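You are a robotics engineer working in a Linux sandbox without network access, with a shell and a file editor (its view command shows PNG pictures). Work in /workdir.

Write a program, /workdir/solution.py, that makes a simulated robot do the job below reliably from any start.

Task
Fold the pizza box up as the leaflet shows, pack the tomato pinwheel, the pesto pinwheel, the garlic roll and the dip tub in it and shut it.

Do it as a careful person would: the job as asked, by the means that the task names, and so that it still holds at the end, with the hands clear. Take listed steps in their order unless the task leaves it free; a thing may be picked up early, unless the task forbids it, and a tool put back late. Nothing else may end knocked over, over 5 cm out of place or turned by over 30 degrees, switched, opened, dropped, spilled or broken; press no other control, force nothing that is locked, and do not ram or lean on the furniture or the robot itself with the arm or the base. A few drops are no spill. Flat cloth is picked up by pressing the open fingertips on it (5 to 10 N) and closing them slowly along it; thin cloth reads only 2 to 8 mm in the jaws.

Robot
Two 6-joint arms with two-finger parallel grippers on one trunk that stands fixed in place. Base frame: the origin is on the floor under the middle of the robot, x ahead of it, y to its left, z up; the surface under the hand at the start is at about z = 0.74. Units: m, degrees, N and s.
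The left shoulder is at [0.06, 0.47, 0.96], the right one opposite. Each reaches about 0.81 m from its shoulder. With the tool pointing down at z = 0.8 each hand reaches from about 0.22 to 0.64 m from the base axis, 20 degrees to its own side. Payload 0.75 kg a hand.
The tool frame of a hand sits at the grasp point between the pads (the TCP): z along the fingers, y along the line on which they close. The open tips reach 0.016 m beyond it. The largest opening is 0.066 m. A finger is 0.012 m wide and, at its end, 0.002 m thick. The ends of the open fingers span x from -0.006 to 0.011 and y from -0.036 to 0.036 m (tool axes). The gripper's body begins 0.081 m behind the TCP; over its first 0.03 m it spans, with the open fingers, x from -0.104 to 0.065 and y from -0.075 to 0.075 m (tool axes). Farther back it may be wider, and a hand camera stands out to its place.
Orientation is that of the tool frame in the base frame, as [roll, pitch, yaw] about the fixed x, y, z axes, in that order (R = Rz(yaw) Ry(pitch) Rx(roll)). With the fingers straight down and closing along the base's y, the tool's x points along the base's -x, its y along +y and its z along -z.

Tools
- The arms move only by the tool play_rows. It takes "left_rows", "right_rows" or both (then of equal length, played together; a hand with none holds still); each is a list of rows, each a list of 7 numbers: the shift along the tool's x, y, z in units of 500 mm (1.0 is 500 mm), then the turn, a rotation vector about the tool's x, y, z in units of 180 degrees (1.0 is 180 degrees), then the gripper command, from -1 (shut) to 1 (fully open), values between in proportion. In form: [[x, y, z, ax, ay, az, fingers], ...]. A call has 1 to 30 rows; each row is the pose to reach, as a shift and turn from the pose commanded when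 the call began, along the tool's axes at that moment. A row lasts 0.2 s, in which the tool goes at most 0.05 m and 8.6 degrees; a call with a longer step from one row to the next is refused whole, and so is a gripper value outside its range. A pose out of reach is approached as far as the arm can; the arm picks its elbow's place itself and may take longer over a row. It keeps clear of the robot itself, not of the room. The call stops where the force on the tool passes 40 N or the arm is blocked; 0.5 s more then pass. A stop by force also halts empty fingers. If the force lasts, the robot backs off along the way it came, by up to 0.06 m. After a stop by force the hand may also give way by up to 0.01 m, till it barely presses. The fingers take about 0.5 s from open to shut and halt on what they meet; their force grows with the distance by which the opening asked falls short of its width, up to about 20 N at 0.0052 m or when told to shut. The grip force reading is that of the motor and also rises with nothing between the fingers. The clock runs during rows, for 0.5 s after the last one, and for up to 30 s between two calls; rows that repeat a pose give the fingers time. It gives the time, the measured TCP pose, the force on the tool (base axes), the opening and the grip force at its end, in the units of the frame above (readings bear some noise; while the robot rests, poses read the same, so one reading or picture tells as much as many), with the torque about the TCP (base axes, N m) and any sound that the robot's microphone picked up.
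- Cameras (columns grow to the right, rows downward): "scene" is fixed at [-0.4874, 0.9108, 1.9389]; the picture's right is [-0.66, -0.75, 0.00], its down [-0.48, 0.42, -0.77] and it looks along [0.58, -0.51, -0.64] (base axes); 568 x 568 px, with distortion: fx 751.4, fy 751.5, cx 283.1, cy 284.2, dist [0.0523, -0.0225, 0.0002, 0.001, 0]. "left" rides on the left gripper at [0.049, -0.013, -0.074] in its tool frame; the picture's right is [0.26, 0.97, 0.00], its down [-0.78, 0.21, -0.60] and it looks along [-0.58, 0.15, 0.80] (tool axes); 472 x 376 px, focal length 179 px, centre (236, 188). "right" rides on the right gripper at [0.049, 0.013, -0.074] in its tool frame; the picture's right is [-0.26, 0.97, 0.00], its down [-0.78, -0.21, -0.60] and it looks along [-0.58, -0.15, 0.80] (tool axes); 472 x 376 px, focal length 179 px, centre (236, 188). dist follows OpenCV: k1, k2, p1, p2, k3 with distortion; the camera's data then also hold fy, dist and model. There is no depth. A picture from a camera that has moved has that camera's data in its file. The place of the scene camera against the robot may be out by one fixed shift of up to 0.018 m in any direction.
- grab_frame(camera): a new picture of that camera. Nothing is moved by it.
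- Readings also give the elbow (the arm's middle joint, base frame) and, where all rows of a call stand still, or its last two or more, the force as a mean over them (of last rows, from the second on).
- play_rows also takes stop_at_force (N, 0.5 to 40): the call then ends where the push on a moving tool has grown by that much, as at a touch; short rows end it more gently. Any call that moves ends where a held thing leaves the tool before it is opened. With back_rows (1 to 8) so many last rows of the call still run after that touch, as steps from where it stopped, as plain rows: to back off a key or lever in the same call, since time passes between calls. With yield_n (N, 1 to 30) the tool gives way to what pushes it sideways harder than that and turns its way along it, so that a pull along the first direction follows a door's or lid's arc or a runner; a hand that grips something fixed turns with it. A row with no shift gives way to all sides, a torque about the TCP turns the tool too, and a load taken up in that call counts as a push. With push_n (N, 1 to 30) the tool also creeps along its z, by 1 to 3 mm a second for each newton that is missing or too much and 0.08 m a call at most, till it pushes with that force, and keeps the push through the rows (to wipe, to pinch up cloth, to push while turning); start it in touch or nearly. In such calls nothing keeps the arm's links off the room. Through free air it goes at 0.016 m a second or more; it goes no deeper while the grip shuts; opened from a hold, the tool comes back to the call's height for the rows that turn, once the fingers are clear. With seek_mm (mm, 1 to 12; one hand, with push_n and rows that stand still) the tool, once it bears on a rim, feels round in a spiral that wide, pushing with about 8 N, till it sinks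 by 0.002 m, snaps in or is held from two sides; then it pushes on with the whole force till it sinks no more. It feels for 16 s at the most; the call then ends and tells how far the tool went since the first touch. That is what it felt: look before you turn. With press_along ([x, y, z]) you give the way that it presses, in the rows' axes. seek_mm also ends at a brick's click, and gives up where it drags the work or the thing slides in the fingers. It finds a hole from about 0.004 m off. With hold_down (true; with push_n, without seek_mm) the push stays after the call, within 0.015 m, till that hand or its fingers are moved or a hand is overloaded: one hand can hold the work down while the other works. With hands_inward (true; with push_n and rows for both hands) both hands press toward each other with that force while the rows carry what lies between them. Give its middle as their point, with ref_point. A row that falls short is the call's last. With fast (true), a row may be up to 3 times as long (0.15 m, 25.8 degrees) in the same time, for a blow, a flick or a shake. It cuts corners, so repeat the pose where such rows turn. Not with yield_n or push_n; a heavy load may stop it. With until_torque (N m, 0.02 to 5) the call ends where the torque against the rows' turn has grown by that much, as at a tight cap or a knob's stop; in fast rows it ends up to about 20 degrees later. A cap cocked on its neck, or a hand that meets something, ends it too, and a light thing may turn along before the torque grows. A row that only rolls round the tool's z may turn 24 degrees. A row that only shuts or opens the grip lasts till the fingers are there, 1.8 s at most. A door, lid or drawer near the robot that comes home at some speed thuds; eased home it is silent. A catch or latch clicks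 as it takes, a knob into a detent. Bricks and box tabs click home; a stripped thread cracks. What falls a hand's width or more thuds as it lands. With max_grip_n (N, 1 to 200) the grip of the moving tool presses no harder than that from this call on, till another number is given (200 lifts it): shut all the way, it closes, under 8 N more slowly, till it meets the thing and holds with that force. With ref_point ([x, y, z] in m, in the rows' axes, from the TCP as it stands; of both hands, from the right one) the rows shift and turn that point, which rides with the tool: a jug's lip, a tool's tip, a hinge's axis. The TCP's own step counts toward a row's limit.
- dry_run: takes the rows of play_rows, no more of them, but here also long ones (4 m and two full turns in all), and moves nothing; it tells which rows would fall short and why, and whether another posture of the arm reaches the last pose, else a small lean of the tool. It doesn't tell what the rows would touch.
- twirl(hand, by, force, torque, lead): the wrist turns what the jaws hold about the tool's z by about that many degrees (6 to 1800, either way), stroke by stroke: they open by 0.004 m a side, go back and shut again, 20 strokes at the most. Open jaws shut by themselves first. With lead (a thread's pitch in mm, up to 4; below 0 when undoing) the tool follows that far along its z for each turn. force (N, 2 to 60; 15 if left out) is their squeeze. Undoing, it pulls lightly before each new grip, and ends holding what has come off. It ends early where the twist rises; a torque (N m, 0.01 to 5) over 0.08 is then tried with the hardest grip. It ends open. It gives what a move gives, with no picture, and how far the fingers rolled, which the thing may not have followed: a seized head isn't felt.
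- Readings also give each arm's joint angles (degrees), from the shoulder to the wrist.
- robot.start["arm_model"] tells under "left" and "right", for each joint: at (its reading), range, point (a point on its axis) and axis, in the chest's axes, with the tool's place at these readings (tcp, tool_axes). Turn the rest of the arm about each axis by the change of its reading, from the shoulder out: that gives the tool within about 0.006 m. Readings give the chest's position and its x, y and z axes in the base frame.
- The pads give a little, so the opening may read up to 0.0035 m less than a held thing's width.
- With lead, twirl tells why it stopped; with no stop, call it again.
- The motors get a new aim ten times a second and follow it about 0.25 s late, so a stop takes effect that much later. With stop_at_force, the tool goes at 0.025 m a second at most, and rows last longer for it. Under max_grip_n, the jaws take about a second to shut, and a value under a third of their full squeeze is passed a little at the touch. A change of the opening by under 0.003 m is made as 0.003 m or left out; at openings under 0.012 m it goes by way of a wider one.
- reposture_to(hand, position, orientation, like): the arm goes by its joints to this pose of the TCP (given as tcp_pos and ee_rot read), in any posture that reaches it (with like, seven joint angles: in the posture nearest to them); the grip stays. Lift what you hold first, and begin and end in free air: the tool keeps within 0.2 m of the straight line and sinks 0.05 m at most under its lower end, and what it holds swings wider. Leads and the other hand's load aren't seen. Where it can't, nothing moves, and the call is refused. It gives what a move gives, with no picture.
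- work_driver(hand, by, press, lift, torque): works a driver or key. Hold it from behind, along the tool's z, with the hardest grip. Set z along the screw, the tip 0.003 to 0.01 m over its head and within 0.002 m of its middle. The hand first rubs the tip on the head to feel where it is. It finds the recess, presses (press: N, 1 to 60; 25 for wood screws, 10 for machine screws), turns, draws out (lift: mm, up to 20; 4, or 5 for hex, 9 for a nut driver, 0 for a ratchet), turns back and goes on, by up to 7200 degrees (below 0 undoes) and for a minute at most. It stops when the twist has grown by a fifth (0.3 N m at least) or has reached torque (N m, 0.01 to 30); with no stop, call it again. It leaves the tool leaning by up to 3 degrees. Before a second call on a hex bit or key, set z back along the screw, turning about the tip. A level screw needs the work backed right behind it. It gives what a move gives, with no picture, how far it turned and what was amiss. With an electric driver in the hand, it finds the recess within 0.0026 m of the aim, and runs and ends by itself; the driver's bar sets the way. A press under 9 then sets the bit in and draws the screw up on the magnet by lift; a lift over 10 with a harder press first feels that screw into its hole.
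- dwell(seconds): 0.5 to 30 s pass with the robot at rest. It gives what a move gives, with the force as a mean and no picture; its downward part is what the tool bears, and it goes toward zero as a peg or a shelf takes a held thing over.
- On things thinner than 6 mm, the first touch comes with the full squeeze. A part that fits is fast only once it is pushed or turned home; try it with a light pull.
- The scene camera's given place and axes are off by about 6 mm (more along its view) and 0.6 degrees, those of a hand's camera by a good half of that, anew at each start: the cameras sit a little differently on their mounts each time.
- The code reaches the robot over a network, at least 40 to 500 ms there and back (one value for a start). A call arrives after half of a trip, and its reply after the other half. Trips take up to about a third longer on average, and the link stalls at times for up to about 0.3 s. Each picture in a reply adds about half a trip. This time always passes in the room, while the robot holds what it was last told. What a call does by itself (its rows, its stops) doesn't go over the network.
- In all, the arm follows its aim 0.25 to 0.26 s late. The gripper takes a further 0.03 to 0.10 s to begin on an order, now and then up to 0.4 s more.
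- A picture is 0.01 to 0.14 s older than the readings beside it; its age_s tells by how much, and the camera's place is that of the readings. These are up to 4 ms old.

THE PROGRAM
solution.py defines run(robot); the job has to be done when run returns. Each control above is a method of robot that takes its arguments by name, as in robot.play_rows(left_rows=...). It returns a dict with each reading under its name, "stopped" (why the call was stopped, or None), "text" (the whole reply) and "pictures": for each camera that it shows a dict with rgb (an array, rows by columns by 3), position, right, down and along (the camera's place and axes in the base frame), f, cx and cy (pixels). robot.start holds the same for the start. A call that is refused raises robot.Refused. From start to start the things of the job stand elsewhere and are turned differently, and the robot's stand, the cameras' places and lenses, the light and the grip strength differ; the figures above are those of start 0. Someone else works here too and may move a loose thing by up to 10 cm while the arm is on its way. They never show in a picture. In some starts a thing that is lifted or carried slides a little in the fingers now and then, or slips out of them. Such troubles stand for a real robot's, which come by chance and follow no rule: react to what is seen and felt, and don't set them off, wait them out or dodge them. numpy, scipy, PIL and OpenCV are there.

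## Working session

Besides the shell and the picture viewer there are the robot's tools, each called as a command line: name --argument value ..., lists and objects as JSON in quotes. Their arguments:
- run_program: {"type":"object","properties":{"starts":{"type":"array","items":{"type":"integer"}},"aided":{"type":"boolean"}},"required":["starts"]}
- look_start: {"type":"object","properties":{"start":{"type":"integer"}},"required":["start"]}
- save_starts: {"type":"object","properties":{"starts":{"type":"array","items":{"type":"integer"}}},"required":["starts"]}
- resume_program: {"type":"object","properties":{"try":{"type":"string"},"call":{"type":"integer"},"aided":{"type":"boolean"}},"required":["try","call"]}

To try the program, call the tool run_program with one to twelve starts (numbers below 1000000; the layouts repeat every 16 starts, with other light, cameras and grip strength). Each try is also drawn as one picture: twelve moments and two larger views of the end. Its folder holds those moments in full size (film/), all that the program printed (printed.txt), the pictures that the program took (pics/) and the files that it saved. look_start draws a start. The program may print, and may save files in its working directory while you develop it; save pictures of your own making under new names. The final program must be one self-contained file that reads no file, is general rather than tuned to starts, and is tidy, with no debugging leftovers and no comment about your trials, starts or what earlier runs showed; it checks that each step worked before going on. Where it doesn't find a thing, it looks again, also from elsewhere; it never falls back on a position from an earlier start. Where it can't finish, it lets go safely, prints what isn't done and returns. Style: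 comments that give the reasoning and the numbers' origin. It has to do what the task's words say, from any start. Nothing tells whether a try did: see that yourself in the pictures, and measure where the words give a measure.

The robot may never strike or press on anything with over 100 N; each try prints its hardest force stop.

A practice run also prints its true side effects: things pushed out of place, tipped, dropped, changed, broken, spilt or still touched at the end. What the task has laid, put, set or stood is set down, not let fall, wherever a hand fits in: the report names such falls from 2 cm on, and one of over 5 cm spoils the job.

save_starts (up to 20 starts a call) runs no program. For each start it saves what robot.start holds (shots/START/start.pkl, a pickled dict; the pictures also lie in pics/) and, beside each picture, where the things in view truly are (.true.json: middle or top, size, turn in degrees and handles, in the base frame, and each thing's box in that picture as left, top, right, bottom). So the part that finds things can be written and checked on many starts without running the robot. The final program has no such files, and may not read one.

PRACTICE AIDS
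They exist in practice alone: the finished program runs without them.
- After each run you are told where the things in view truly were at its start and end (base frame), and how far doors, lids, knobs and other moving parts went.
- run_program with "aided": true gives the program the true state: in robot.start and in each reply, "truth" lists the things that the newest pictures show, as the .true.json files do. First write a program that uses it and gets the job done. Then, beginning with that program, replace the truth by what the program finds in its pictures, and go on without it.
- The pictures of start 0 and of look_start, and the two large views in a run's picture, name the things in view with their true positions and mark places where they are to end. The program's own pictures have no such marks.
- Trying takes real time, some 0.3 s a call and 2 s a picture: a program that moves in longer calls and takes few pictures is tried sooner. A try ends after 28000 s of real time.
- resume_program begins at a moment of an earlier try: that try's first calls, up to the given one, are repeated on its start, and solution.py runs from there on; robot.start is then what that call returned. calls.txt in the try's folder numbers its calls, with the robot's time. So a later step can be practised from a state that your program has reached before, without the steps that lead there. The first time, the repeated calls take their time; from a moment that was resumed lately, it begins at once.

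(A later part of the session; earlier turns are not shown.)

```bash
cd /workdir; cat src/e_job.py src/f_job.py
```

```text
# ---------------------------------------------------------------- handling card

# Each hand leans away from its own shoulder; that adds reach and keeps the two hands apart.
AWAY = {"left": -Y, "right": Y}
# A crease yields at about 0.12 N m, so a flap takes 3 to 4.5 N; this much holds the card against that.
PIN_FORCE = 15
# The pads give, so one 3 mm card reads about 2 mm in the jaws, and none reads 0.
ONE_CARD = (0.8, 6)
# Where along the far side each hand holds the box, and its lean: clear of the ears that the other hand turns.
HANDLE = {"left": (45, 45), "right": (-33, 43)}
# For sliding the blank: hand, its spots (250 mm from the other's, as a lever for turning), azimuth and force.
DRAG = (("left", [(-10, 50)], -55, 13), ("right", [(30, -200), (-30, -200)], 35, 9))


def jaws(across, ramp, along, lean):
    """Tool axes that close along `across`, tips ahead by `ramp` that way and by `lean` toward `along`."""
    down = across * sin(ramp) - UP * cos(ramp)
    z, x = down * cos(lean) + along * sin(lean), down * sin(lean) - along * cos(lean)
    return np.array([x, np.cross(z, x), z]).T


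def tip_drop(R):
    """How far the lowest corner of a fingertip (10 by 2 mm) hangs under its middle."""
    return 5 * abs(R[2, 0]) + 2 * abs(R[2, 1])


def kept(angle):
    """The angle that a crease springs back to after a bend; a fit to this card's behaviour."""
    return max(0.0, 0.55 * angle - 4)


class Hook:
    """The flat inner face of one open finger, as a ramp under a flap's edge. All in the box frame."""

    def __init__(self, hand, crease, out, lengths, ramp, along, lean, spare=0):
        self.hand, self.crease, self.out, self.lengths = hand, vec(*crease, CARD / 2), out, np.atleast_1d(lengths)
        self.R, self.spare = jaws(-out, ramp, along, lean), spare
        self.middle = (-out * cos(ramp) + UP * sin(ramp)) * OPEN / 2
        # The inner face itself slopes by 4 degrees.
        self.slope = 86 - ramp

    def at(self, out, up, push=NONE):
        """The tip keeps 2.5 mm off the table: pushed along it tip first, it would dig in."""
        p = self.crease + self.out * out
        p[2] = max(up, tip_drop(self.R) + 2.5)
        return p + self.middle, self.R, OPEN, push

    def bending(self, angles, force):
        """The pose that holds the flap at these angles, one a crease, the tip a little way past its edge.

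        An error across the table counts against that depth most while the flap is low; `spare` mm make up for it."""
        slopes = np.cumsum(angles)
        angle, face = slopes[-1], max(slopes[-1], self.slope)
        depth = min(13, self.lengths.sum() / 4) + self.spare * max(0, cos(angle))
        out = self.lengths @ cos(slopes) + CARD / 2 * sin(angle) - depth * cos(face)
        up = self.lengths @ sin(slopes) + CARD / 2 * (1 - cos(angle)) - depth * sin(face)
        return self.at(out, up, (UP * cos(angle) - self.out * sin(angle)) * force)

    def path(self, start, end, force=0.0, count=8):
        return [self.bending(a, force * min(1, a / 70)) for a in np.linspace(start, end, count)]


class Bench(Rig):
    """Looks and moves in the box frame. A point of a path is (tips, tool axes[, gap[, push in N]])."""

    held = None

    def angle(self, name):
        return self.est.angles()[name]

    def yaw(self):
        return self.est.x[BOX_AT + 3]

    def survey(self, *options):
        """Find the box anew with all cameras, and choose among sets of crease angles if some are given."""
        cams = [self.look(name) for name in ("scene", *HANDS)]
        before = self.est.box()[1]
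        # The choice holds only for the right place, so it is made again till the box stays put.
        for _ in range(4):
            last = self.est.box()[1]
            if options:
                for name, angle in self.est.choose(cams, options).items():
                    self.est.expect(name, angle, 6)
            if self.est.search(cams, 120, np.arange(-30, 31, 3))[0]:
                continue
            for cam in cams:
                self.est.update(cam)
            if norm(self.est.box()[1] - last) < 8:
                break
            self.est.shaken(8, 3)
        return norm(self.est.box()[1] - before)

    def recheck(self):
        """A last look from just above, before a hand goes in."""
        if self.survey() > 20:
            raise Trouble("the box has been moved")

    def measure(self, name, expected):
        self.survey(*({name: a} for a in (expected, *range(0, 101, 10))))
        return self.angle(name)

    def confirm(self, name, expected, least):
        if self.measure(name, expected) < least:
            raise Trouble(f"the {name} stands at {self.angle(name):.0f} degrees only")

    def world(self, point):
        B, c = self.est.box()
        return (c + B @ point[0], B @ point[1]) + tuple(point[2:3]) + tuple(B @ f for f in point[3:])

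    def go(self, hand, point):
        self.arm[hand].relax()
        self.travel(hand, *self.world(point)[:3])

    def slide(self, step, rest=0, options=None, **paths):
        self.move(step, rest, options, **{h: [self.world(p) for p in path] for h, path in paths.items()})

    def here(self, hand):
        B, c = self.est.box()
        p, R = self.arm[hand].aim()
        return B.T @ (p - c), B.T @ R

    def lift(self, hand, by=60):
        arm = self.arm[hand]
        p, R = arm.aim()
        arm.trim = np.zeros(6)
        self.move(step=12, **{hand: [(p, R, arm.gap, NONE), (p + UP * 10, R), (p + UP * by, R)]})

    def stance(self, hand, paths, avoid=()):
        """Which of some paths leaves most room for the hand's body and keeps the joints off their limits."""
        arm, other = self.arm[hand], self.arm[OTHER[hand]]
        swept = [balls(other.hand, other.goal, other.gap)]
        swept += [balls(other.hand, other.joints_for(*self.world(p)[:2]), p[2]) for p in avoid]
        swept, costs, self.shape = np.concatenate(swept), {}, self.est.panels()
        for k, path in enumerate(paths):
            points = [self.world(p)[:3] for p in path]
            if not all(arm.reaches(p, R) for p, R, _ in points):
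                continue
            joints = np.array([arm.joints_for(p, R) for p, R, _ in points])
            if abs(np.diff(joints, axis=0)).max(initial=0) > 60:
                continue
            margins = []
            for q, (_, _, gap) in zip(joints, points):
                b = balls(hand, q, gap)
                margins.append([apart(b, swept), *self.distances(b[8:]).values(), 3 * (q[4] - 12), 5 * (69 - q[1]),
                                2 * (q[2] - 20), 130 - abs(q[3]), 2 * (168 - abs(q[5]))])
            # Margins in mm, and joint angles scaled to match; the smallest ones weigh most.
            costs[k] = np.exp(-np.min(margins, 0) / 12).sum()
        if not costs:
            raise Trouble(f"the {hand} hand can't reach the box")
        return min(costs, key=costs.get)

    def pin(self, hand, spots, avoid):
        """Press the card on the table with shut fingertips, out of the way of the other hand's path."""
        B, c = self.est.box()
        paths = []
        for x, y in spots:
            away = B.T @ (c - SHOULDER[hand]) + [x, y, 0]
            for swerve, lean, roll in product((-60, -30, 0, 30, 60), (15, 27, 39, 50), (-90, -45, 0, 45, 90)):
                R = tool(atan2(away[1], away[0]) + swerve, lean, roll)
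                paths.append([(vec(x, y, CARD + tip_drop(R)), R, 0)])
        p, R, _ = paths[self.stance(hand, paths, avoid)][0]
        self.go(hand, (p + UP * 30, R, 0))
        self.slide(6, **{hand: [(p, R), (p, R, 0, -UP * PIN_FORCE)]})

    def crease(self, hook, name, end, force):
        """With a finger under a flap and the card pinned, bend the flap over to `end` and let it come back."""
        hand, other = hook.hand, OTHER[hook.hand]
        pin, bends = self.here(other), [22, 100] + [135] * (end > 150) + [end]
        for a, b in zip(bends, bends[1:]):
            path = hook.path(a, b, force)
            # The pinning arm gives way sideways too, so it leans into the other's push.
            self.slide(5, **{hand: path, other: [pin + (0, -PIN_FORCE * UP - 0.7 * p[3] * [1, 1, 0]) for p in path]})
            self.settle(hand, most=8, tries=1 + (b == end))
        self.arm[hand].trim = np.zeros(6)
        self.slide(8, **{hand: hook.path(end, kept(end) - 12), other: [pin + (0, -PIN_FORCE * UP)]})
        self.est.expect(name, kept(end), 8)
        self.lift(hand, 50)
        self.lift(other)
        self.est.shaken(5, 2)

    def drag(self, x, y, yaw):
        """Slide the blank with a hand on the base and one on the lid. The fingertips slip too, so look and repeat."""
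        for _ in range(7):
            B, c = self.est.box()
            shift, by = B.T @ (vec(x, y, c[2]) - c), wrap(yaw - self.yaw())
            if norm(shift) < 10 and abs(by) < 4:
                return
            by, paths = np.clip(by, -50, 50), {}
            shares = np.linspace(0, 1, 3 + int((norm(shift) + 3.5 * abs(by)) / 6))
            for hand, spots, azimuth, force in DRAG:
                ways = [[(shift * k + Rz(by * k) @ vec(*spot, 4), B.T @ tool(azimuth, lean), 0) for k in shares]
                        for spot, lean in product(spots, (0, 8, 16, 24, 32))]
                way = ways[self.stance(hand, [(way[0], way[-1]) for way in ways])]
                self.go(hand, (way[0][0] + 35 * UP, *way[0][1:]))
                # Each arm leans into the friction, or it would trail behind.
                push = force * (0.5 * unit(way[-1][0] - way[0][0]) - UP)
                paths[hand] = [way[0], way[0] + (-UP * force,)] + [point + (push,) for point in way[1:]]
            self.recheck()
            self.slide(6, **{hand: path[:2] for hand, path in paths.items()})
            self.slide(15, **{hand: path[2:] for hand, path in paths.items()})
            self.slide(12, **{hand: [(p, R, 0, NONE), (p + UP * 15, R), (p + UP * 80, R, OPEN)]
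                              for hand, (*_, (p, R, _, _)) in paths.items()})
            self.est.moved(*self.world((shift, B))[0][:2], self.yaw() + by, 8)
            self.survey()
        raise Trouble("the blank doesn't follow the hands")

    def wall_pose(self, name, y, angle, lean, hand, up=32):
        s = 1 if name == "far" else -1
        p = vec(s * (81.5 + up * cos(angle)), y, CARD / 2 + up * sin(angle))
        return p, jaws(-s * X, 90 - angle, AWAY[hand], lean)

    def pinch(self, hand, pose, widths):
        """Come down over an upright wall and shut on it. `pose(rise)` is the grip so far above its place."""
        self.go(hand, pose(42) + (38,))
        self.recheck()
        # Card takes the full grip, whatever limit the food has left behind.
        self.slide(8, 3, {"max_grip_n": 200}, **{hand: [pose(38) + (38,), pose(0) + (38,), pose(0) + (0,)]})
        if not widths[0] < self.arm[hand].width < widths[1]:
            raise Trouble(f"the {hand} hand has missed the wall")

    def grip_side(self, hand, name="far"):
        """Take a side as a handle. Where the far one is out of reach, the box is first drawn nearer."""
        y, lean = HANDLE[hand] if name == "far" else (0, 20)
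        pose = lambda rise: self.wall_pose(name, y, self.angle(name), lean, hand, 32 + rise)
        if self.held == (hand, name):
            return
        if name == "far" and not all(self.arm[hand].reaches(*self.world(pose(rise))) for rise in (-8, 50)):
            if self.angle("near") > 50:
                self.grip_side(hand, "near")
                self.carry(hand, 385, -35, 6)
                self.let_go(hand)
            else:
                self.drag(385, -35, 6)
        self.pinch(hand, pose, ONE_CARD)
        self.held = hand, name

    def grip_front(self):
        self.pinch("left", lambda rise: (vec(0, 83, 33 + rise), jaws(Y, 0, X, 25)), (5, 14))

    def let_go(self, hand):
        p, R = self.here(hand)
        self.slide(8, **{hand: [(p, R, 0, NONE), (p, R, 26), (p + UP * 50, R)]})
        self.est.shaken(3, 2)
        self.held = None

    def carry(self, hand, x, y, yaw):
        """Slide the gripped box over the table to where both arms reach well for the next fold."""
        point = self.here(hand)
        self.est.moved(x, y, yaw, 4)
        self.arm[hand].push = NONE
        self.slide(7, **{hand: [point]})

    def pitch(self, hand, about, by, push=NONE):
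        """Turn the gripped box about the line y = about on the table; the front rises for by > 0."""
        (p, R), pivot = self.here(hand), vec(0, about, 0)
        self.slide(4, **{hand: [(pivot + Rx(by) @ (p - pivot), Rx(by) @ R, 0, push)]})

    def upright(self, hand, to, force):
        """Turn the gripped far side about its crease and bear down on it."""
        p, R = self.here(hand)
        Q, pivot = Ry(atan2(-R[2, 2], -R[0, 2]) - to), vec(81.5, 0, CARD / 2)
        self.slide(4, **{hand: [(pivot + Q @ (p - pivot), Q @ R, 0, -UP * force)]})
        self.est.expect("far", to, 3)

    def get_under(self, hook, depth=14, up=0):
        """The flap is in the air: straddle its edge from above, then slide one finger beneath it."""
        n = hook.lengths.sum()
        self.slide(8, **{hook.hand: [hook.at(n + 14, 30), hook.at(n + 8, up), hook.at(n - depth, up)]})




# ---------------------------------------------------------------- the job

# From where the left hand looks for the blank (mirrored for the right): x, y and azimuth, a new one each time.
OVERVIEWS = ((380, 150, -45), (440, 170, -40), (330, 170, -50), (400, 230, -35))
# Views of the table's middle for calibration, for the left hand (mirrored for the right): the tips' x, y
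# and height, then azimuth, lean and roll. They differ widely, so that each joint's offset shows.
VIEWS = ((390, 70, 170, -55, 10, 0), (410, 110, 130, -55, 0, 0), (380, 50, 90, -20, 20, -40),
         (470, 60, 90, -90, 25, 40), (400, 0, 70, -50, 33, 60), (480, 10, 70, -50, 33, -60),
         (350, 100, 60, -45, 5, 70), (500, 90, 60, -45, 15, -50))
# From these places, one after the other, the left hand looks for a food.
LOOKOUTS = ((400, 310), (540, 310), (400, 170), (500, 170), (400, 430), (540, 430), (370, 40), (450, 60))
# The front wall is worked over one of its tabs, on the side away from the robot.
TAB = 42
FRONT = ("front", "top", "inner")
# Bent any farther, a side would force its ears against the panels beside them.
SIDE_BEND = 145
# An ear that has been let go early rests between 0 and 95 degrees.
HALF_TURNED = 48
# How often a step is begun before the job is given up.
TRIES = 4


class Job(Bench):
    """The steps, in the leaflet's order. Each can be begun again after withdraw(); `again` says so.

    Before each fold the box is slid to a place (x, y, yaw) worked out from the arms' reach and joint limits."""

    def __init__(self, robot):
        super().__init__(robot)
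        self.top_creased, self.packed = False, set()

    def find_blank(self, again):
        """Find the blank, and on its outline calibrate both arms and all three cameras."""
< truncated lines 306-631 >
...   self.let_go("left")
        # As the pin presses it down, the lid slides off the finger's ramp by some 4 mm.
        spare = 9 + 2 * again
        if s:
            along = AWAY[hand]
            y, leans = -220 - 5 * along[1], (-15, 0, 15, 30, 40, 50)
            hooks = [Hook(hand, (s * 77.3, y), s * X, 40.7, 30, along, lean, spare) for lean in leans]
            # In line with the hook, or the lid would turn about the pin.
            spots = [(-s * x, y + along[1] * dy) for x in (-5, 10) for dy in (25, 40)]
        else:
            hooks = [Hook(hand, (0, -299), -Y, 41.3, 30, X, lean, spare) for lean in (-30, -15, 0, 15, 30)]
            spots = [(0, -170), (0, -190), (0, -210)]
        hook = hooks[self.stance(hand, [[h.at(56, 55), h.at(48, 0)] + h.path(30, end, 0, 4) for h in hooks])]
        self.go(hand, hook.at(56, 70))
        self.recheck()
        self.get_under(hook, 10)
        self.pin(OTHER[hand], spots, hook.path(20, end))
        self.crease(hook, name, end, 4.5)
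        self.est.expect("back", 8, 3)
        self.park(hand)
        self.confirm(name, kept(end), least)

    # ---- packing

    def slot(self, name):
        B, c = self.est.box()
        return c + B @ vec(*FOOD[name][2], CARD)

    def see_food(self, cam, name, around, span, refuted=()):
        """Where the middle of a food's underside is: in the box, on the lid, on the board or on the table."""
        taken = [*refuted, *(self.slot(other) for other in self.packed if other != name)]
        place = spot_food(cam, name, around, span, taken)
        if place is None:
            return None
        B, c = self.est.box()
        x, y, _ = B.T @ (place - c)
        if abs(x) < 80 and -300 < y < 84:
            place[2] = TABLE + CARD + max(0, -86.5 - y) * sin(self.angle("back"))
        else:
            u = cam.project(place + [35 * vec(cos(a), sin(a), 0) for a in range(0, 360, 10)])
            wood, grey = cam.sample(cam.warm, u, 0) > 0.4, cam.sample(cam.card, u, 0) < -0.5
            place[2] = BOARD if wood.sum() > grey.sum() else TABLE
        return spot_food(cam, name, place, 16, taken)

    def seek_food(self, name, refuted):
        """Look from above, leaving out the places where a closer look has shown that it is not."""
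        for x, y in LOOKOUTS:
            away = vec(x, y, 0) - SHOULDER["left"]
            self.travel("left", vec(x, y, TABLE + 185), tool(atan2(away[1], away[0]), 4), OPEN)
            cam = self.look("left")
            place = self.see_food(cam, name, vec(x + 20, y, BOARD), 200, refuted)
            if place is not None:
                return place, cam
        raise Trouble(f"the {name} is not to be seen")

    def food_grip(self, name, place, cam):
        """Tool axes for taking and for setting down: as upright as reach allows, the fingers clear of the rest."""
        arm, away, best = self.arm["left"], place - SHOULDER["left"], None
        others = [spot_food(cam, other, place, 90, [place]) for other in FOOD if other != name]
        others = np.array([(*p + 12 * UP, FOOD_RADIUS) for p in others if p is not None] + [(0, 0, 0, 0)])
        self.shape = {k: v for k, v in self.est.panels().items() if k not in ("base", "back", "lid")}
        for lean, swerve in product(range(0, 37, 6), (0, 22, -22, 45, -45, 68, -68, 90)):
            R, Q = tool(atan2(away[1], away[0]) + swerve, lean), self.est.box()[0] @ tool(FOOD[name][3], lean)
            poses = (place + 7 * UP, R), (place + 75 * UP, R), (self.slot(name) + 75 * UP, Q)
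            if all(arm.reaches(*pose) and arm.joints_for(*pose)[2] > 46 for pose in poses):
                fingers = balls("left", arm.joints_for(*poses[0]), OPEN)[:10]
                clear = min(4, apart(fingers, others), self.distances(fingers)["box"] + 6)
                score = clear - lean / 10 - abs(swerve) / 50
                if best is None or score > best[0]:
                    best = score, R, Q
        if best is None:
            raise Trouble(f"the {name} is out of reach")
        return best[1:]

    def pack(self, again, name):
        arm, refuted = self.arm["left"], []
        if again or not self.packed:
            self.park("right")
            self.park("left")
        self.survey()
        place, cam = self.seek_food(name, refuted)
        # It may be moved while the hand is on its way, so the hand goes down only once a look from close by agrees.
        for _ in range(6):
            if name in self.packed and norm(place - self.slot(name)) < 10:
                return
            R, Q = self.food_grip(name, place, cam)
            low = UP * (5 + tip_drop(R))
            self.travel("left", place + low + 55 * UP, R, OPEN, rest=1)
            cam = self.look("left")
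            aimed_at, place = place, self.see_food(cam, name, place, 120)
            if place is None:
                refuted.append(aimed_at)
                place, cam = self.seek_food(name, refuted)
            elif norm(place - aimed_at) < 12:
                break
        else:
            raise Trouble(f"the {name} doesn't keep still")
        self.packed.discard(name)
        self.move(step=8, left=[(place + low + 40 * UP, R), (place + low, R)], rest=1)
        # Dough keeps a dent from 7 N on.
        self.play({"left": [(arm.goal, 0)] * 4}, max_grip_n=4)
        holding = lambda: abs(arm.width - FOOD[name][1]) < 11
        if not holding():
            raise Trouble(f"the fingers have missed the {name}")
        # Over the 54 mm front wall, with a margin for sag and for sliding in the fingers.
        over = lambda p: vec(*p[:2], TABLE + 70) + low
        to = self.slot(name)
        try:
            self.move(step=14, left=[(over(place), R), (over(to), Q)])
            self.move(step=7, left=[(to + low, Q)], rest=1)
        except Trouble:
            # Empty jaws take a second to shut. Whatever still keeps them open is put back, not let fall.
            self.took(self.robot.dwell(seconds=1.5))
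            if holding():
                self.move(step=8, left=[(over(arm.pose()[0]), R), (over(place), R), (place + low, R)])
            raise
        self.packed.add(name)
        self.play({"left": [(arm.goal, min(OPEN, max(arm.width, FOOD[name][1]) + 9))] * 2})
        self.move(step=10, left=[(to + low - Q[:, 2] * 40, Q), (over(to), Q, OPEN)])
        if spot_food(self.look("left"), name, to, 12) is None:
            raise Trouble(f"the {name} is not in its place")

    # ---- shutting

    def on_lid(self, back, lid, reach, force):
        """The right's open fingertips side by side on the lid's outside, `reach` from its hinge."""
        R, t = fold({"back": back, "lid": lid})["lid"]
        A = jaws(X, 0, Y, 45)
        return R @ vec(0, -136.6 - reach, -5 * abs(R[:, 2] @ A[:, 0])) + t, A, 50, R[:, 2] * force

    def astride(self, lid, push):
        """One fingertip 7 mm from the hinge, where the back bears it, and one farther up the lid.

        The first keeps the light box from sliding, and the hand's tilt alone sets the lid's angle."""
        R, t = fold({"back": 90, "lid": lid})["lid"]
        return R @ vec(0, -136.6 - 7 - OPEN / 2, 0) + t, jaws(Y, 90 - lid, X, 0), OPEN, push

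    def on_flap(self, lid, flap, reach, force):
        """The left's open fingertips side by side on the flap's outside, `reach` from its crease."""
        R, t = fold({"back": 89, "lid": lid + 1, "flap": flap})["flap"]
        A = jaws(X, 0, -Y, 50)
        return R @ vec(0, -299 - reach, 0) + t + 5 * A[:, 0], A, 50, R[:, 2] * force

    def square_ears(self):
        """A back ear that a finger has brushed stays out, and the back would jam under it. So push both in."""
        R = jaws(X, 0, Y, 25)
        self.go("right", (vec(0, -118, 80), R, OPEN))
        self.recheck()
        self.slide(8, rest=1, right=[(vec(0, -116, 28), R), (vec(0, -95, 28), R), (vec(0, -76, 28), R, OPEN, 3 * Y)])
        self.slide(10, right=[(vec(0, -100, 30), R, OPEN, NONE), (vec(0, -112, 90), R)])

    def push_hinge(self, back, lid, to):
        """Pushed anywhere else, a lid that is creased already gives way before the back and jams on the ears."""
        self.slide(5, right=[self.on_lid(a, lid, 12, 3) for a in np.linspace(back, 91, 5)])
        self.slide(8, right=[self.astride(to, vec(0, 2, -3))])

    def raise_lid(self):
        """Stand the back up, then bring the lid over till its wings are inside; the left holds the box."""
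        self.grip_side("left")
        self.carry("left", 395, -35, 5)
        self.upright("left", 89, 4)
        back, lid = self.angle("back"), self.angle("lid")
        if lid > 20 and back + lid > 62:
            self.let_go("left")
            fence = self.on_flap(0, 0, 0, 0)[1]
            self.go("left", (vec(0, 115, 45), fence, 50))
            self.slide(8, left=[(vec(0, 90, 28), fence, 50, -Y)])
            p, R, gap, _ = self.on_lid(back, lid, 12, 0)
            self.go("right", (p - 25 * Y, R, gap))
            return self.push_hinge(back, lid, lid + 4)
        if back < 25:
            self.square_ears()
            R = self.on_lid(0, 0, 0, 0)[1]
            # The flap's edge stands out to y = -326 at most; the hand comes down well behind it.
            self.go("right", (vec(0, -355, 90), R, 50))
            self.recheck()
            self.slide(8, right=[(vec(0, y, tip_drop(R) + 2.5), R) for y in (-335, -290)])
            path = [self.on_lid(a, min(a - 5, 10), 148, 0.6) for a in np.linspace(max(10, back), 60, 6)]
        else:
            self.go("right", self.on_lid(back - 18, lid, 135, 0))
            path = [self.on_lid(back, lid, 135, 0.6)]
        # Under this push the lid's own crease gives by 10 degrees.
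        path += [self.on_lid(a, max(lid, 0) + 10, reach, 0.8) for a, reach in ((70, 135), (80, 118), (91, 100))]
        self.slide(12, right=path)
        self.est.shaken(3, 2)
        if self.see_lid(90, max(lid, 0) + 10) < 80:
            raise Trouble("the lid doesn't rise")
        # Farther down than 43 degrees, the flap would meet the left hand.
        if self.angle("back") < 80:
            self.push_hinge(self.angle("back"), self.angle("lid"), 43)
        else:
            self.slide(8, right=[self.on_lid(91, a, 100, 1.2) for a in (max(25, lid + 12), 42)])
            self.slide(8, right=[self.astride(43, vec(0, 2, -3))])
        p, R = self.here("left")
        self.slide(8, left=[(p, R, 0, NONE), (p, R, 16), (p - R[:, 2] * 60, R), (p - R[:, 2] * 60 + 50 * Y, R)])
        self.held = None

    def see_lid(self, *expected):
        """How far back and lid are folded together: 180 when shut."""
        states = [expected, (88, 91), (85, 80), (88, 68), (12, 80), (12, 110)]
        states += product((8, 20, 32, 44, 56, 70, 88), range(0, 57, 14))
        self.survey(*({"back": back, "lid": lid} for back, lid in states))
        return self.angle("back") + self.angle("lid")

    def tuck(self):
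        """At a lid angle of 66 the flap's edge is 20 mm over the front wall; from 98 degrees on it clears that wall."""
        hold = vec(0, 2, -6)
        self.slide(6, right=[self.astride(a, hold) for a in (58, 66)])
        self.est.expect("back", 90, 1)
        self.est.expect("lid", 66, 3)
        self.est.shaken(3, 2)
        first = min(self.angle("flap"), 70) - 18
        p, R = self.on_flap(66, first, 34, 0)[:2]
        self.go("left", (p + vec(0, 25, 10), R, 50))
        self.recheck()
        if self.angle("lid") < 55:
            raise Trouble("the lid doesn't come down")
        self.slide(5, left=[self.on_flap(66, a, 33, f) for a, f in ((first, 0), (80, 1), (95, 2), (114, 3))])
        # Both hands go down together; the left's tips slide up the flap to stay over the front wall.
        for lid, flap, reach in ((72, 114, 30), (77, 112, 23), (80, 108, 15)):
            self.slide(3, left=[self.on_flap(lid, flap, reach, 3)], right=[self.astride(lid, hold)])
        self.slide(8, left=[(vec(0, 125, 85), R, 50, NONE)])
        self.slide(4, rest=3, right=[self.astride(91.5, hold)])
        self.slide(6, rest=3, right=[self.astride(66, hold)])
        self.est.expect("flap", 88, 1)
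        if self.see_lid(88, 91) < 174:
            self.est.expect("flap", 50, 10)
            return False
        return True

    def shut(self, again):
        """The flap is pushed in past the front wall. It then springs against that wall, which keeps the lid shut."""
        if again:
            if self.see_lid(self.angle("back"), self.angle("lid")) > 174:
                return
            self.measure("flap", self.angle("flap"))
        if self.angle("back") + self.angle("lid") < 130:
            self.raise_lid()
        else:
            self.go("right", self.astride(self.angle("lid") - 10, NONE))
        if not any(self.tuck() for _ in range(3)):
            raise Trouble("the flap doesn't go in")
        self.lift("right")
        self.robot.dwell(seconds=3)
        self.est.shaken(4, 2)
        if self.see_lid(88, 91) < 174:
            self.est.expect("flap", 55, 10)
            raise Trouble("the lid has sprung open")

    # ---- all of it

    def steps(self):
        yield "finding the blank", self.find_blank
        yield "the far side", self.far_side
        yield "the near side", self.near_side
        for end, step in (("back", self.back_ear), ("front", self.front_ear)):
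            for side in ("near", "far"):
                yield f"the {side} {end} ear", partial(step, side=side)
        yield "raising the front wall", self.raise_front
        yield "locking the front wall", self.lock_front
        yield "floating the lid", self.float_lid
        # The wings have to rest square to pass inside the sides, so they are creased flat.
        # The flap is bent less, as its spring is needed.
        for name, hand, end, place in (("near wing", "left", 172, (438, 55, -3)),
                                       ("far wing", "right", 172, (425, 55, -12)),
                                       ("flap", "right", 125, (425, 55, -12))):
            yield "the " + name, partial(self.lid_flap, name=name, hand=hand, end=end, place=place)
        for name in FOOD:
            yield "packing the " + name, partial(self.pack, name=name)
        yield "shutting the lid", self.shut

    def attempt(self, title, step):
        """Do a step; after trouble, take the hands out and begin it again."""
        for again in range(TRIES):
            try:
                if again:
                    self.held = None
                    self.withdraw()
                    self.est.shaken(12, 4)
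                step(again)
                return True
            except (Trouble, self.robot.Refused) as why:
                print(f"{title}: {why}")
        return False


def run(robot):
    job = Job(robot)
    left = list(job.steps())
    while left and job.attempt(*left[0]):
        left.pop(0)
    with suppress(Trouble, robot.Refused):
        job.withdraw()
    print("Not done: " + ", ".join(title for title, _ in left) if left else "The box is folded, packed and shut.")
```

View /workdir/runs/115_start1333/film.png

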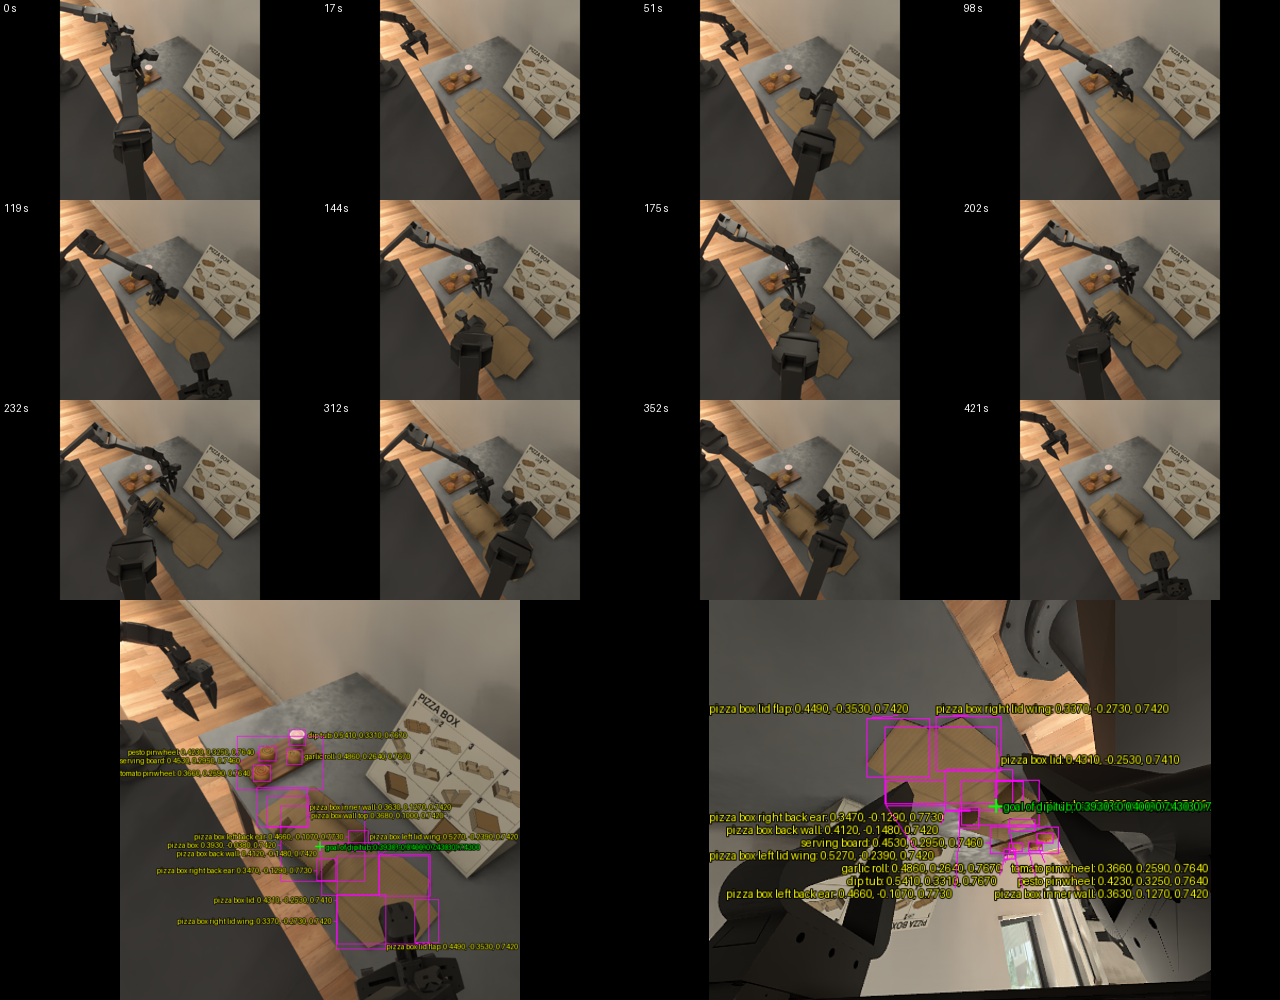

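```bash
cd /workdir; sed -n 28,362p src/f_job.py
```

```text
    def __init__(self, robot):
        super().__init__(robot)
        self.top_creased, self.packed = False, set()

    def find_blank(self, again):
        """Find the blank, and on its outline calibrate both arms and all three cameras."""
        est = self.est
        est.forget()
        if not again:
            self.withdraw()
        before = self.look("scene")
        x, y, azimuth = OVERVIEWS[again]
        for hand, side in zip(HANDS, (1, -1)):
            self.travel(hand, vec(x, y * side, TABLE + 240), tool(azimuth * side, 5), OPEN, rest=1)
        cams = [self.look(hand) for hand in HANDS]
        if est.search([before, *cams], 180, np.arange(-180, 180, 3))[1] < 0.5:
            raise Trouble("the blank is not to be seen")
        # The hands' cameras are off by less than the scene's.
        est.search(cams, 32, np.arange(-6, 7, 2), gain=0)
        est.shaken(12, 2)
        self.park("left")
        for hand, side in (("right", -1), ("left", 1)):
            poor = 0
            for k, (x, y, z, azimuth, lean, roll) in enumerate(VIEWS):
                self.travel(hand, vec(x, y * side, TABLE + z), tool(azimuth * side, lean, roll * side), OPEN, rest=1)
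                cam = self.look(hand)
                if k == 0:
                    est.fit_fingers(cam)
                matched, expected = est.update(cam)
                poor += matched < 0.5 * expected
            self.park(hand)
            if poor > 2:
                raise Trouble("the blank's outline doesn't fit")
        scene = self.look("scene")
        apparent = est.apparent(scene)
        if norm(apparent - est.apparent(before)) > 9 and again < 2:
            raise Trouble("the blank has been moved")
        est.aim_scene(scene, apparent)
        est.update(scene)

    # ---- sides

    def sweep_side(self, hook, name, spots):
        """Bend a side so far that it stays nearly upright; else its ear would stand above the front wall."""
        self.pin(OTHER[hook.hand], spots, hook.path(20, SIDE_BEND))
        self.est.expect(name, max(12, self.angle(name)), 8)
        self.est.shaken(5, 2)
        self.survey()
        self.crease(hook, name, SIDE_BEND, 4.5)
        self.confirm(name, kept(SIDE_BEND), 62)

    def far_side(self, again):
        """Flat card can't be picked off the table, so seesaw it: press the near side down over the edge."""
        if again and self.measure("far", 0) > 62:
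            return
        # The near crease comes to lie on the table's edge.
        self.drag(TABLE_EDGE + 82, -32, 8)
        hook, R = Hook("left", (81.5, 50), X, 50, 30, -Y, 45), jaws(X, -20, Y, 20)
        self.go("left", hook.at(66, 55))
        self.go("right", (vec(-124, -30, 30), R, 0))
        self.slide(4, right=[(vec(-124, -30, 4), R), (vec(-124, -30, -3 - 2 * again), R, 0, -1.5 * UP)])
        self.get_under(hook)
        self.slide(2, right=[(vec(-124, -30, 8), R, 0, NONE)])
        self.lift("right", 40)
        self.sweep_side(hook, "far", product((10, -10, -30), (-15, -35, -55)))

    def near_side(self, again):
        """From now on the far side is the handle: lifting it a little lifts the other flaps off the table."""
        if again and self.measure("near", 0) > 62:
            return
        self.grip_side("left")
        self.carry("left", 418, -28, 8)
        hook = Hook("right", (-81.5, -35), -X, 50, 30, Y, 0)
        self.go("right", hook.at(66, 55))
        self.recheck()
        self.pitch("left", -340, 6 + again)
        self.get_under(hook)
        self.pitch("left", -340, -6 - again)
        self.let_go("left")
        self.sweep_side(hook, "near", product((-10, 10, 30), (5, 25, 45)))

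    # ---- ears

    def turn_ear(self, hand, side, end, again):
        """Pinch the ear from above and turn it about its crease; the grip keeps the soft side upright.

        Pictures tell little of a half-turned ear, so a retry gathers it in with jaws that span 45 degrees each way."""
        name, s, e = f"{side} {end} ear", (1 if side == "far" else -1), (1 if end == "front" else -1)
        now = self.est.angles()

        def grip(wall, angle, flip, lean, gap=0, out=0):
            R, t = fold({side: wall, name: angle})[name]
            z, y = -s * X * cos(lean) + e * Y * sin(lean), flip * UP
            axes = fold({side: 87, name: angle})[name][0] @ np.array([np.cross(y, z), y, z]).T
            return R @ vec(s * (116 + out), e * 115, CARD / 2) + t, axes, gap

        def path(flip, lean):
            turned = [grip(85, a, flip, lean) for a in angles]
            return [grip(now[side], now[name], flip, lean, OPEN if again else 34, out) for out in (34, 0)] + turned

        angles, ways = np.linspace(now[name], 156, 11), list(product((1, -1), (-16, -8, 0, 8, 16)))
        way = ways[self.stance(hand, [path(*way) for way in ways])]
        above, astride, *turned = path(*way)
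        self.go(hand, above)
        self.slide(8, rest=3, **{hand: [astride, astride[:2] + (0,)]})
        if not ONE_CARD[0] < self.arm[hand].width < ONE_CARD[1]:
            if again:
                self.est.expect(name, 0 if now[name] > 25 else HALF_TURNED, 2)
            raise Trouble(f"the fingers have missed the {name}")
        self.est.expect(name, HALF_TURNED, 2)
        self.slide(12, rest=1, **{hand: turned})
        if self.arm[hand].width < ONE_CARD[0]:
            raise Trouble(f"the {name} has slipped out")
        # Let go only near where the ear comes to rest, so that it doesn't spring against the finger.
        p, R, _ = grip(85, 94, *way)
        back = [point for point, a in zip(turned, angles) if a > 100]
        self.slide(12, **{hand: back[-2::-1] + [(p, R, 0), (p, R, 30), (p + UP * 40, R)]})
        self.est.expect(name, kept(156), 8)

    def squeeze_ear(self, hand, side):
        """Crease a back ear flat against its side. Unless it rests square, the back wall jams under it."""
        name, s = side + " back ear", (1 if side == "far" else -1)
        now = self.est.angles()

        def straddle(angle, lean, outer, up=35, gap=None):
            wall, R = self.wall_pose(side, -89.3 - 38 * cos(angle), now[side] if angle < 100 else 86, lean, hand, up)
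            inner = 38 * sin(max(angle, 90)) + CARD / 2
            inward = R[:, 1] * np.sign(-s * R[0, 1])
            return wall + inward * (inner - outer) / 2, R, inner + outer if gap is None else gap

        def path(lean):
            arc = [straddle(a, lean, outer) for a, outer in ((90, 10), (110, 9), (130, 7), (150, 5))]
            first = now[name] - 20
            return [straddle(first, lean, 10, 68), straddle(first, lean, 10), *arc, straddle(172, lean, 2, gap=0)]

        paths = [path(lean) for lean in (5, 15, 25)]
        points = paths[self.stance(hand, paths)]
        self.go(hand, points[0])
        self.slide(9, rest=5, **{hand: points[1:]})
        width = self.arm[hand].width
        self.slide(12, **{hand: points[-2::-1]})
        if not 4 < width < 16:
            self.est.expect(name, HALF_TURNED, 2)
            raise Trouble(f"the {name} doesn't lie flat on its side")
        self.est.expect(name, kept(172), 4)

    def back_ear(self, again, side):
        if not self.held:
            self.grip_side("left")
            self.carry("left", 395, -40, 3)
            self.upright("left", 85, 3)
        self.recheck()
        if self.angle(side + " back ear") < 65:
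            self.turn_ear("right", side, "back", again)
        self.squeeze_ear("right", side)
        if side == "far":
            self.carry("left", 395, -35, 10)
            self.let_go("left")
            self.park("left")

    def front_ear(self, again, side):
        if not self.held:
            self.grip_side("right")
            self.carry("right", 395, -35, 10)
            self.upright("right", 85, 3)
        self.recheck()
        self.turn_ear("left", side, "front", again)

    # ---- front wall

    def raise_front(self, again):
        """Lift wall, top and inner wall together to upright; they come back to some 40 degrees."""
        if again and self.measure("front", 0) > 30:
            return
        self.grip_side("right")
        self.carry("right", 410, -120, 15)
        self.upright("right", 90, 0)
        hook = Hook("left", (TAB, 86.5), Y, vec(50, 7.1, 48.4), 35, X, 0)
        self.go("left", hook.at(122, 60))
        self.recheck()
        self.pitch("right", -340, 4.5 + again)
        self.get_under(hook, up=9)
        self.pitch("right", -340, -4.5 - again, -10 * UP)
        self.slide(6, left=[hook.bending((a, 5, 5), min(1.5, a / 20)) for a in range(10, 91, 10)])
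        self.slide(8, left=[hook.bending((a, 0, 0), 0) for a in (85, 70, 55, 40)] + [hook.at(150, 90)])
        self.confirm("front", 42, 25)
        self.lift("left", 50)

    def front_stands(self):
        """Look at the front wall. Only with the inner wall down inside does it stay upright by itself."""
        states = [(52, 55, 25), (52, 38, 5), (52, 45, 50), (52, 32, 70)]
        states.insert(0 if self.angle("front") > 80 else 1, (89.5, 85, 94))
        self.survey(*(dict(zip(FRONT, angles)) for angles in states))
        return self.angle("front") > 80

    def on_inner(self, angles, force, depth=9):
        """A point on the inner wall's outside, `depth` from its edge, and the push square to it."""
        R, t = fold(dict(zip(FRONT, angles)))["inner"]
        return R @ vec(TAB, 192 - depth, -CARD / 2) + t, R[:, 2] * force

    def crease_top(self):
        """With one finger on the inner wall, push the front wall upright and the inner wall over the ears."""
        R, behind = jaws(-Y, 35, X, 0), (Y * cos(35) - UP * sin(35)) * OPEN / 2
        # Begun too low, the finger only meets the wall later; too high, it would pass over it.
        first = self.on_inner((min(39, self.angle("front")), 0, 0), 0, 20)[0] + behind
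        self.go("left", (first + vec(0, 45, 60), R, OPEN))
        path = [(first + vec(0, 30, 15), R), (first + vec(0, 20, 0), R)]
        # The top's two creases are alike and only 7 mm apart. The first has to yield first, against the near ear
        # as well, so push near them: there its lever is a third longer than the second one's.
        for *angles, force, depth in ((60, 4, 4, 1, 22), (75, 5, 5, 2, 26), (91, 8, 8, 3, 30), (91, 25, 11, 5, 30),
                                      (91, 45, 11, 5.5, 30), (91, 62, 11, 5.5, 28), (91, 76, 12, 5, 22)):
            p, push = self.on_inner(angles, force, depth)
            path.append((p + behind, R, OPEN, push))
        self.slide(5, left=path)
        self.top_creased = True

    def prop_front(self):
        """Once creased, the inner wall would only give way; so push the outer one, the other finger high above."""
        hook = Hook("left", (TAB, 86.5), Y, 55, 62, X, 0)
        self.go("left", hook.at(85, 30))
        self.slide(6, left=hook.path(40, 91, 3))

    def roll_front(self):
        """Narrow the jaws to fold the inner wall down inside."""
        def fold_in(top, inner):
            """One fingertip on the inner wall; the other, lower down, keeps the outer one upright."""
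            p, push = self.on_inner((90, top, inner), 4)
            outer = vec(TAB, 88, max(15, p[2] - 22))
            R = jaws(-Y, max(0, atan2(p[2] - outer[2], outer[1] - p[1])), X, 0)
            gap = (p - outer) @ R[:, 1]
            return outer + R[:, 1] * gap / 2, R, abs(gap), push * UP - 2 * Y

        # The near ear is pushed inward at first and props the inner wall up. It slips back when the hand eases off.
        for _ in range(4):
            self.slide(8, rest=1, left=[fold_in(76, 14), fold_in(88, 16), fold_in(92, 32)])
            if self.arm["left"].lag() < 7:
                break
            self.slide(8, rest=1, left=[fold_in(88, 16), fold_in(70, 14)])
        self.slide(8, left=[fold_in(92, 45), fold_in(92, 58)])

    def seat_tabs(self):
        """The tabs land on the base short of their slots, and jam there unless the inner wall is lifted.

        Tilting the shut jaws does that; tilting them back takes it down into the slots, where each tab clicks."""
        arm, foot = self.arm["left"], vec(TAB, 83, 13)
        tilted = lambda ramp: jaws(-Y, ramp, X, 15)
        for tilt, force in ((10, 12), (14, 12), (10, 16), (14, 20), (16, 24)):
            gap = min(36, arm.width + 6)
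            # Let go now, the wall would spring back; so a stop only ends the round.
            with suppress(Trouble):
                self.slide(8, rest=3, left=[(foot - Y * (gap - 9) / 4, tilted(-5), gap, NONE), (foot, tilted(-5), 0)])
                self.slide(6, rest=2, left=[(foot, tilted(tilt))])
                self.slide(6, rest=2, left=[(foot, tilted(0), 0, -8 * UP), (foot, tilted(10 - tilt), 0, -force * UP)])
            # Outer wall, ear and inner wall read 8.5 mm together.
            self.top_creased = arm.width > 7
            if self.clicks >= 2 or not self.top_creased:
                break
        R = tilted(0)
        self.slide(8, left=[(foot, R, 0, NONE), (foot, R, min(OPEN, arm.width + 21)), (foot + UP * 70, R)])
        self.est.expect("front", 89.5, 1)

    def lock_front(self, again):
        standing = self.top_creased and self.front_stands()
        self.grip_side("right")
        self.carry("right", 385, -85, 15)
        self.upright("right", 90, 10)
        self.recheck()
        if not standing:
            self.clicks = 0
            if self.top_creased:
                self.prop_front()
            else:
                self.crease_top()
            self.roll_front()
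        elif self.clicks < 2:
            self.go("left", (vec(TAB, 77, 80), jaws(-Y, -5, X, 15), 36))
        if self.clicks < 2:
            self.seat_tabs()
        if not self.top_creased:
            for name, angle in zip(FRONT, (45, 0, 0)):
                self.est.expect(name, angle, 5)
            raise Trouble("the inner wall hasn't folded down")
        if not self.front_stands():
            raise Trouble("the front wall has sprung back")
        # A push on top of the wall takes the tabs all the way home.
        top, R = vec(0, 82, 54), jaws(X, 15, -Y, -4)
        self.go("left", (top + 20 * UP, R, 0))
        self.slide(4, rest=3, left=[(top, R), (top, R, 0, -20 * UP)])
        self.lift("left", 30)
        if self.clicks < 2 and again < TRIES - 1:
            raise Trouble("the tabs haven't clicked")
        for name in (*FRONT, "near", "far", "near front ear", "far front ear"):
            self.est.expect(name, 89.5, 0.5)
        self.carry("right", 420, -30, 0)
        self.let_go("right")
        self.park("right")

    # ---- the lid's flaps

    def float_lid(self, again=0):
        """Crease the back a little, so that it keeps the lid a finger's height off the table."""
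        self.grip_front()
        self.carry("left", 438, 55, -3)
        hook = Hook("right", (0, -86.5), -Y, vec(50.1, 162.4, 41.3), 35, X, 15)
        self.go("right", hook.at(270, 65))
        self.recheck()
        self.pitch("left", 88, -7)
        self.get_under(hook, up=9)
        self.pitch("left", 88, 7, -5 * UP)
        top = 41 + 4 * again
        self.slide(10, right=[hook.bending((a, min(a, 9), 1), 0.5) for a in np.linspace(6, top, 5)])
        down = [hook.bending((a, 0, 0), 0) for a in np.linspace(top, 6, 5)]
        self.slide(12, right=down + [hook.at(275, 25), hook.at(275, 80)])
        self.let_go("left")
        self.survey(*({"back": a} for a in (9, 0, 3, 6, 12, 15)))
        if self.angle("back") < 5.5:
            raise Trouble("the lid lies on the table")

    def lid_flap(self, again, name, hand, end, place):
        """Hook a flap of the floating lid, pin the lid down and bend the flap over to `end`."""
        s = {"far wing": 1, "near wing": -1, "flap": 0}[name]
        # The wings have to find their way in by themselves; the flap is pushed in later.
        least = kept(end) - (12 if s else 28)
        if again and self.measure(name, self.angle(name)) > kept(end) - 7:
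            return
        if self.angle("back") < 4.5:
            self.float_lid(again)
        if norm(self.est.box()[1][:2] - place[:2]) > 25 or abs(wrap(self.yaw() - place[2])) > 5:
            self.park("right")
            self.grip_front()
            self.carry("left", *place)
            self.let_go("left")
        # As the pin presses it down, the lid slides off the finger's ramp by some 4 mm.
        spare = 9 + 2 * again
        if s:
```

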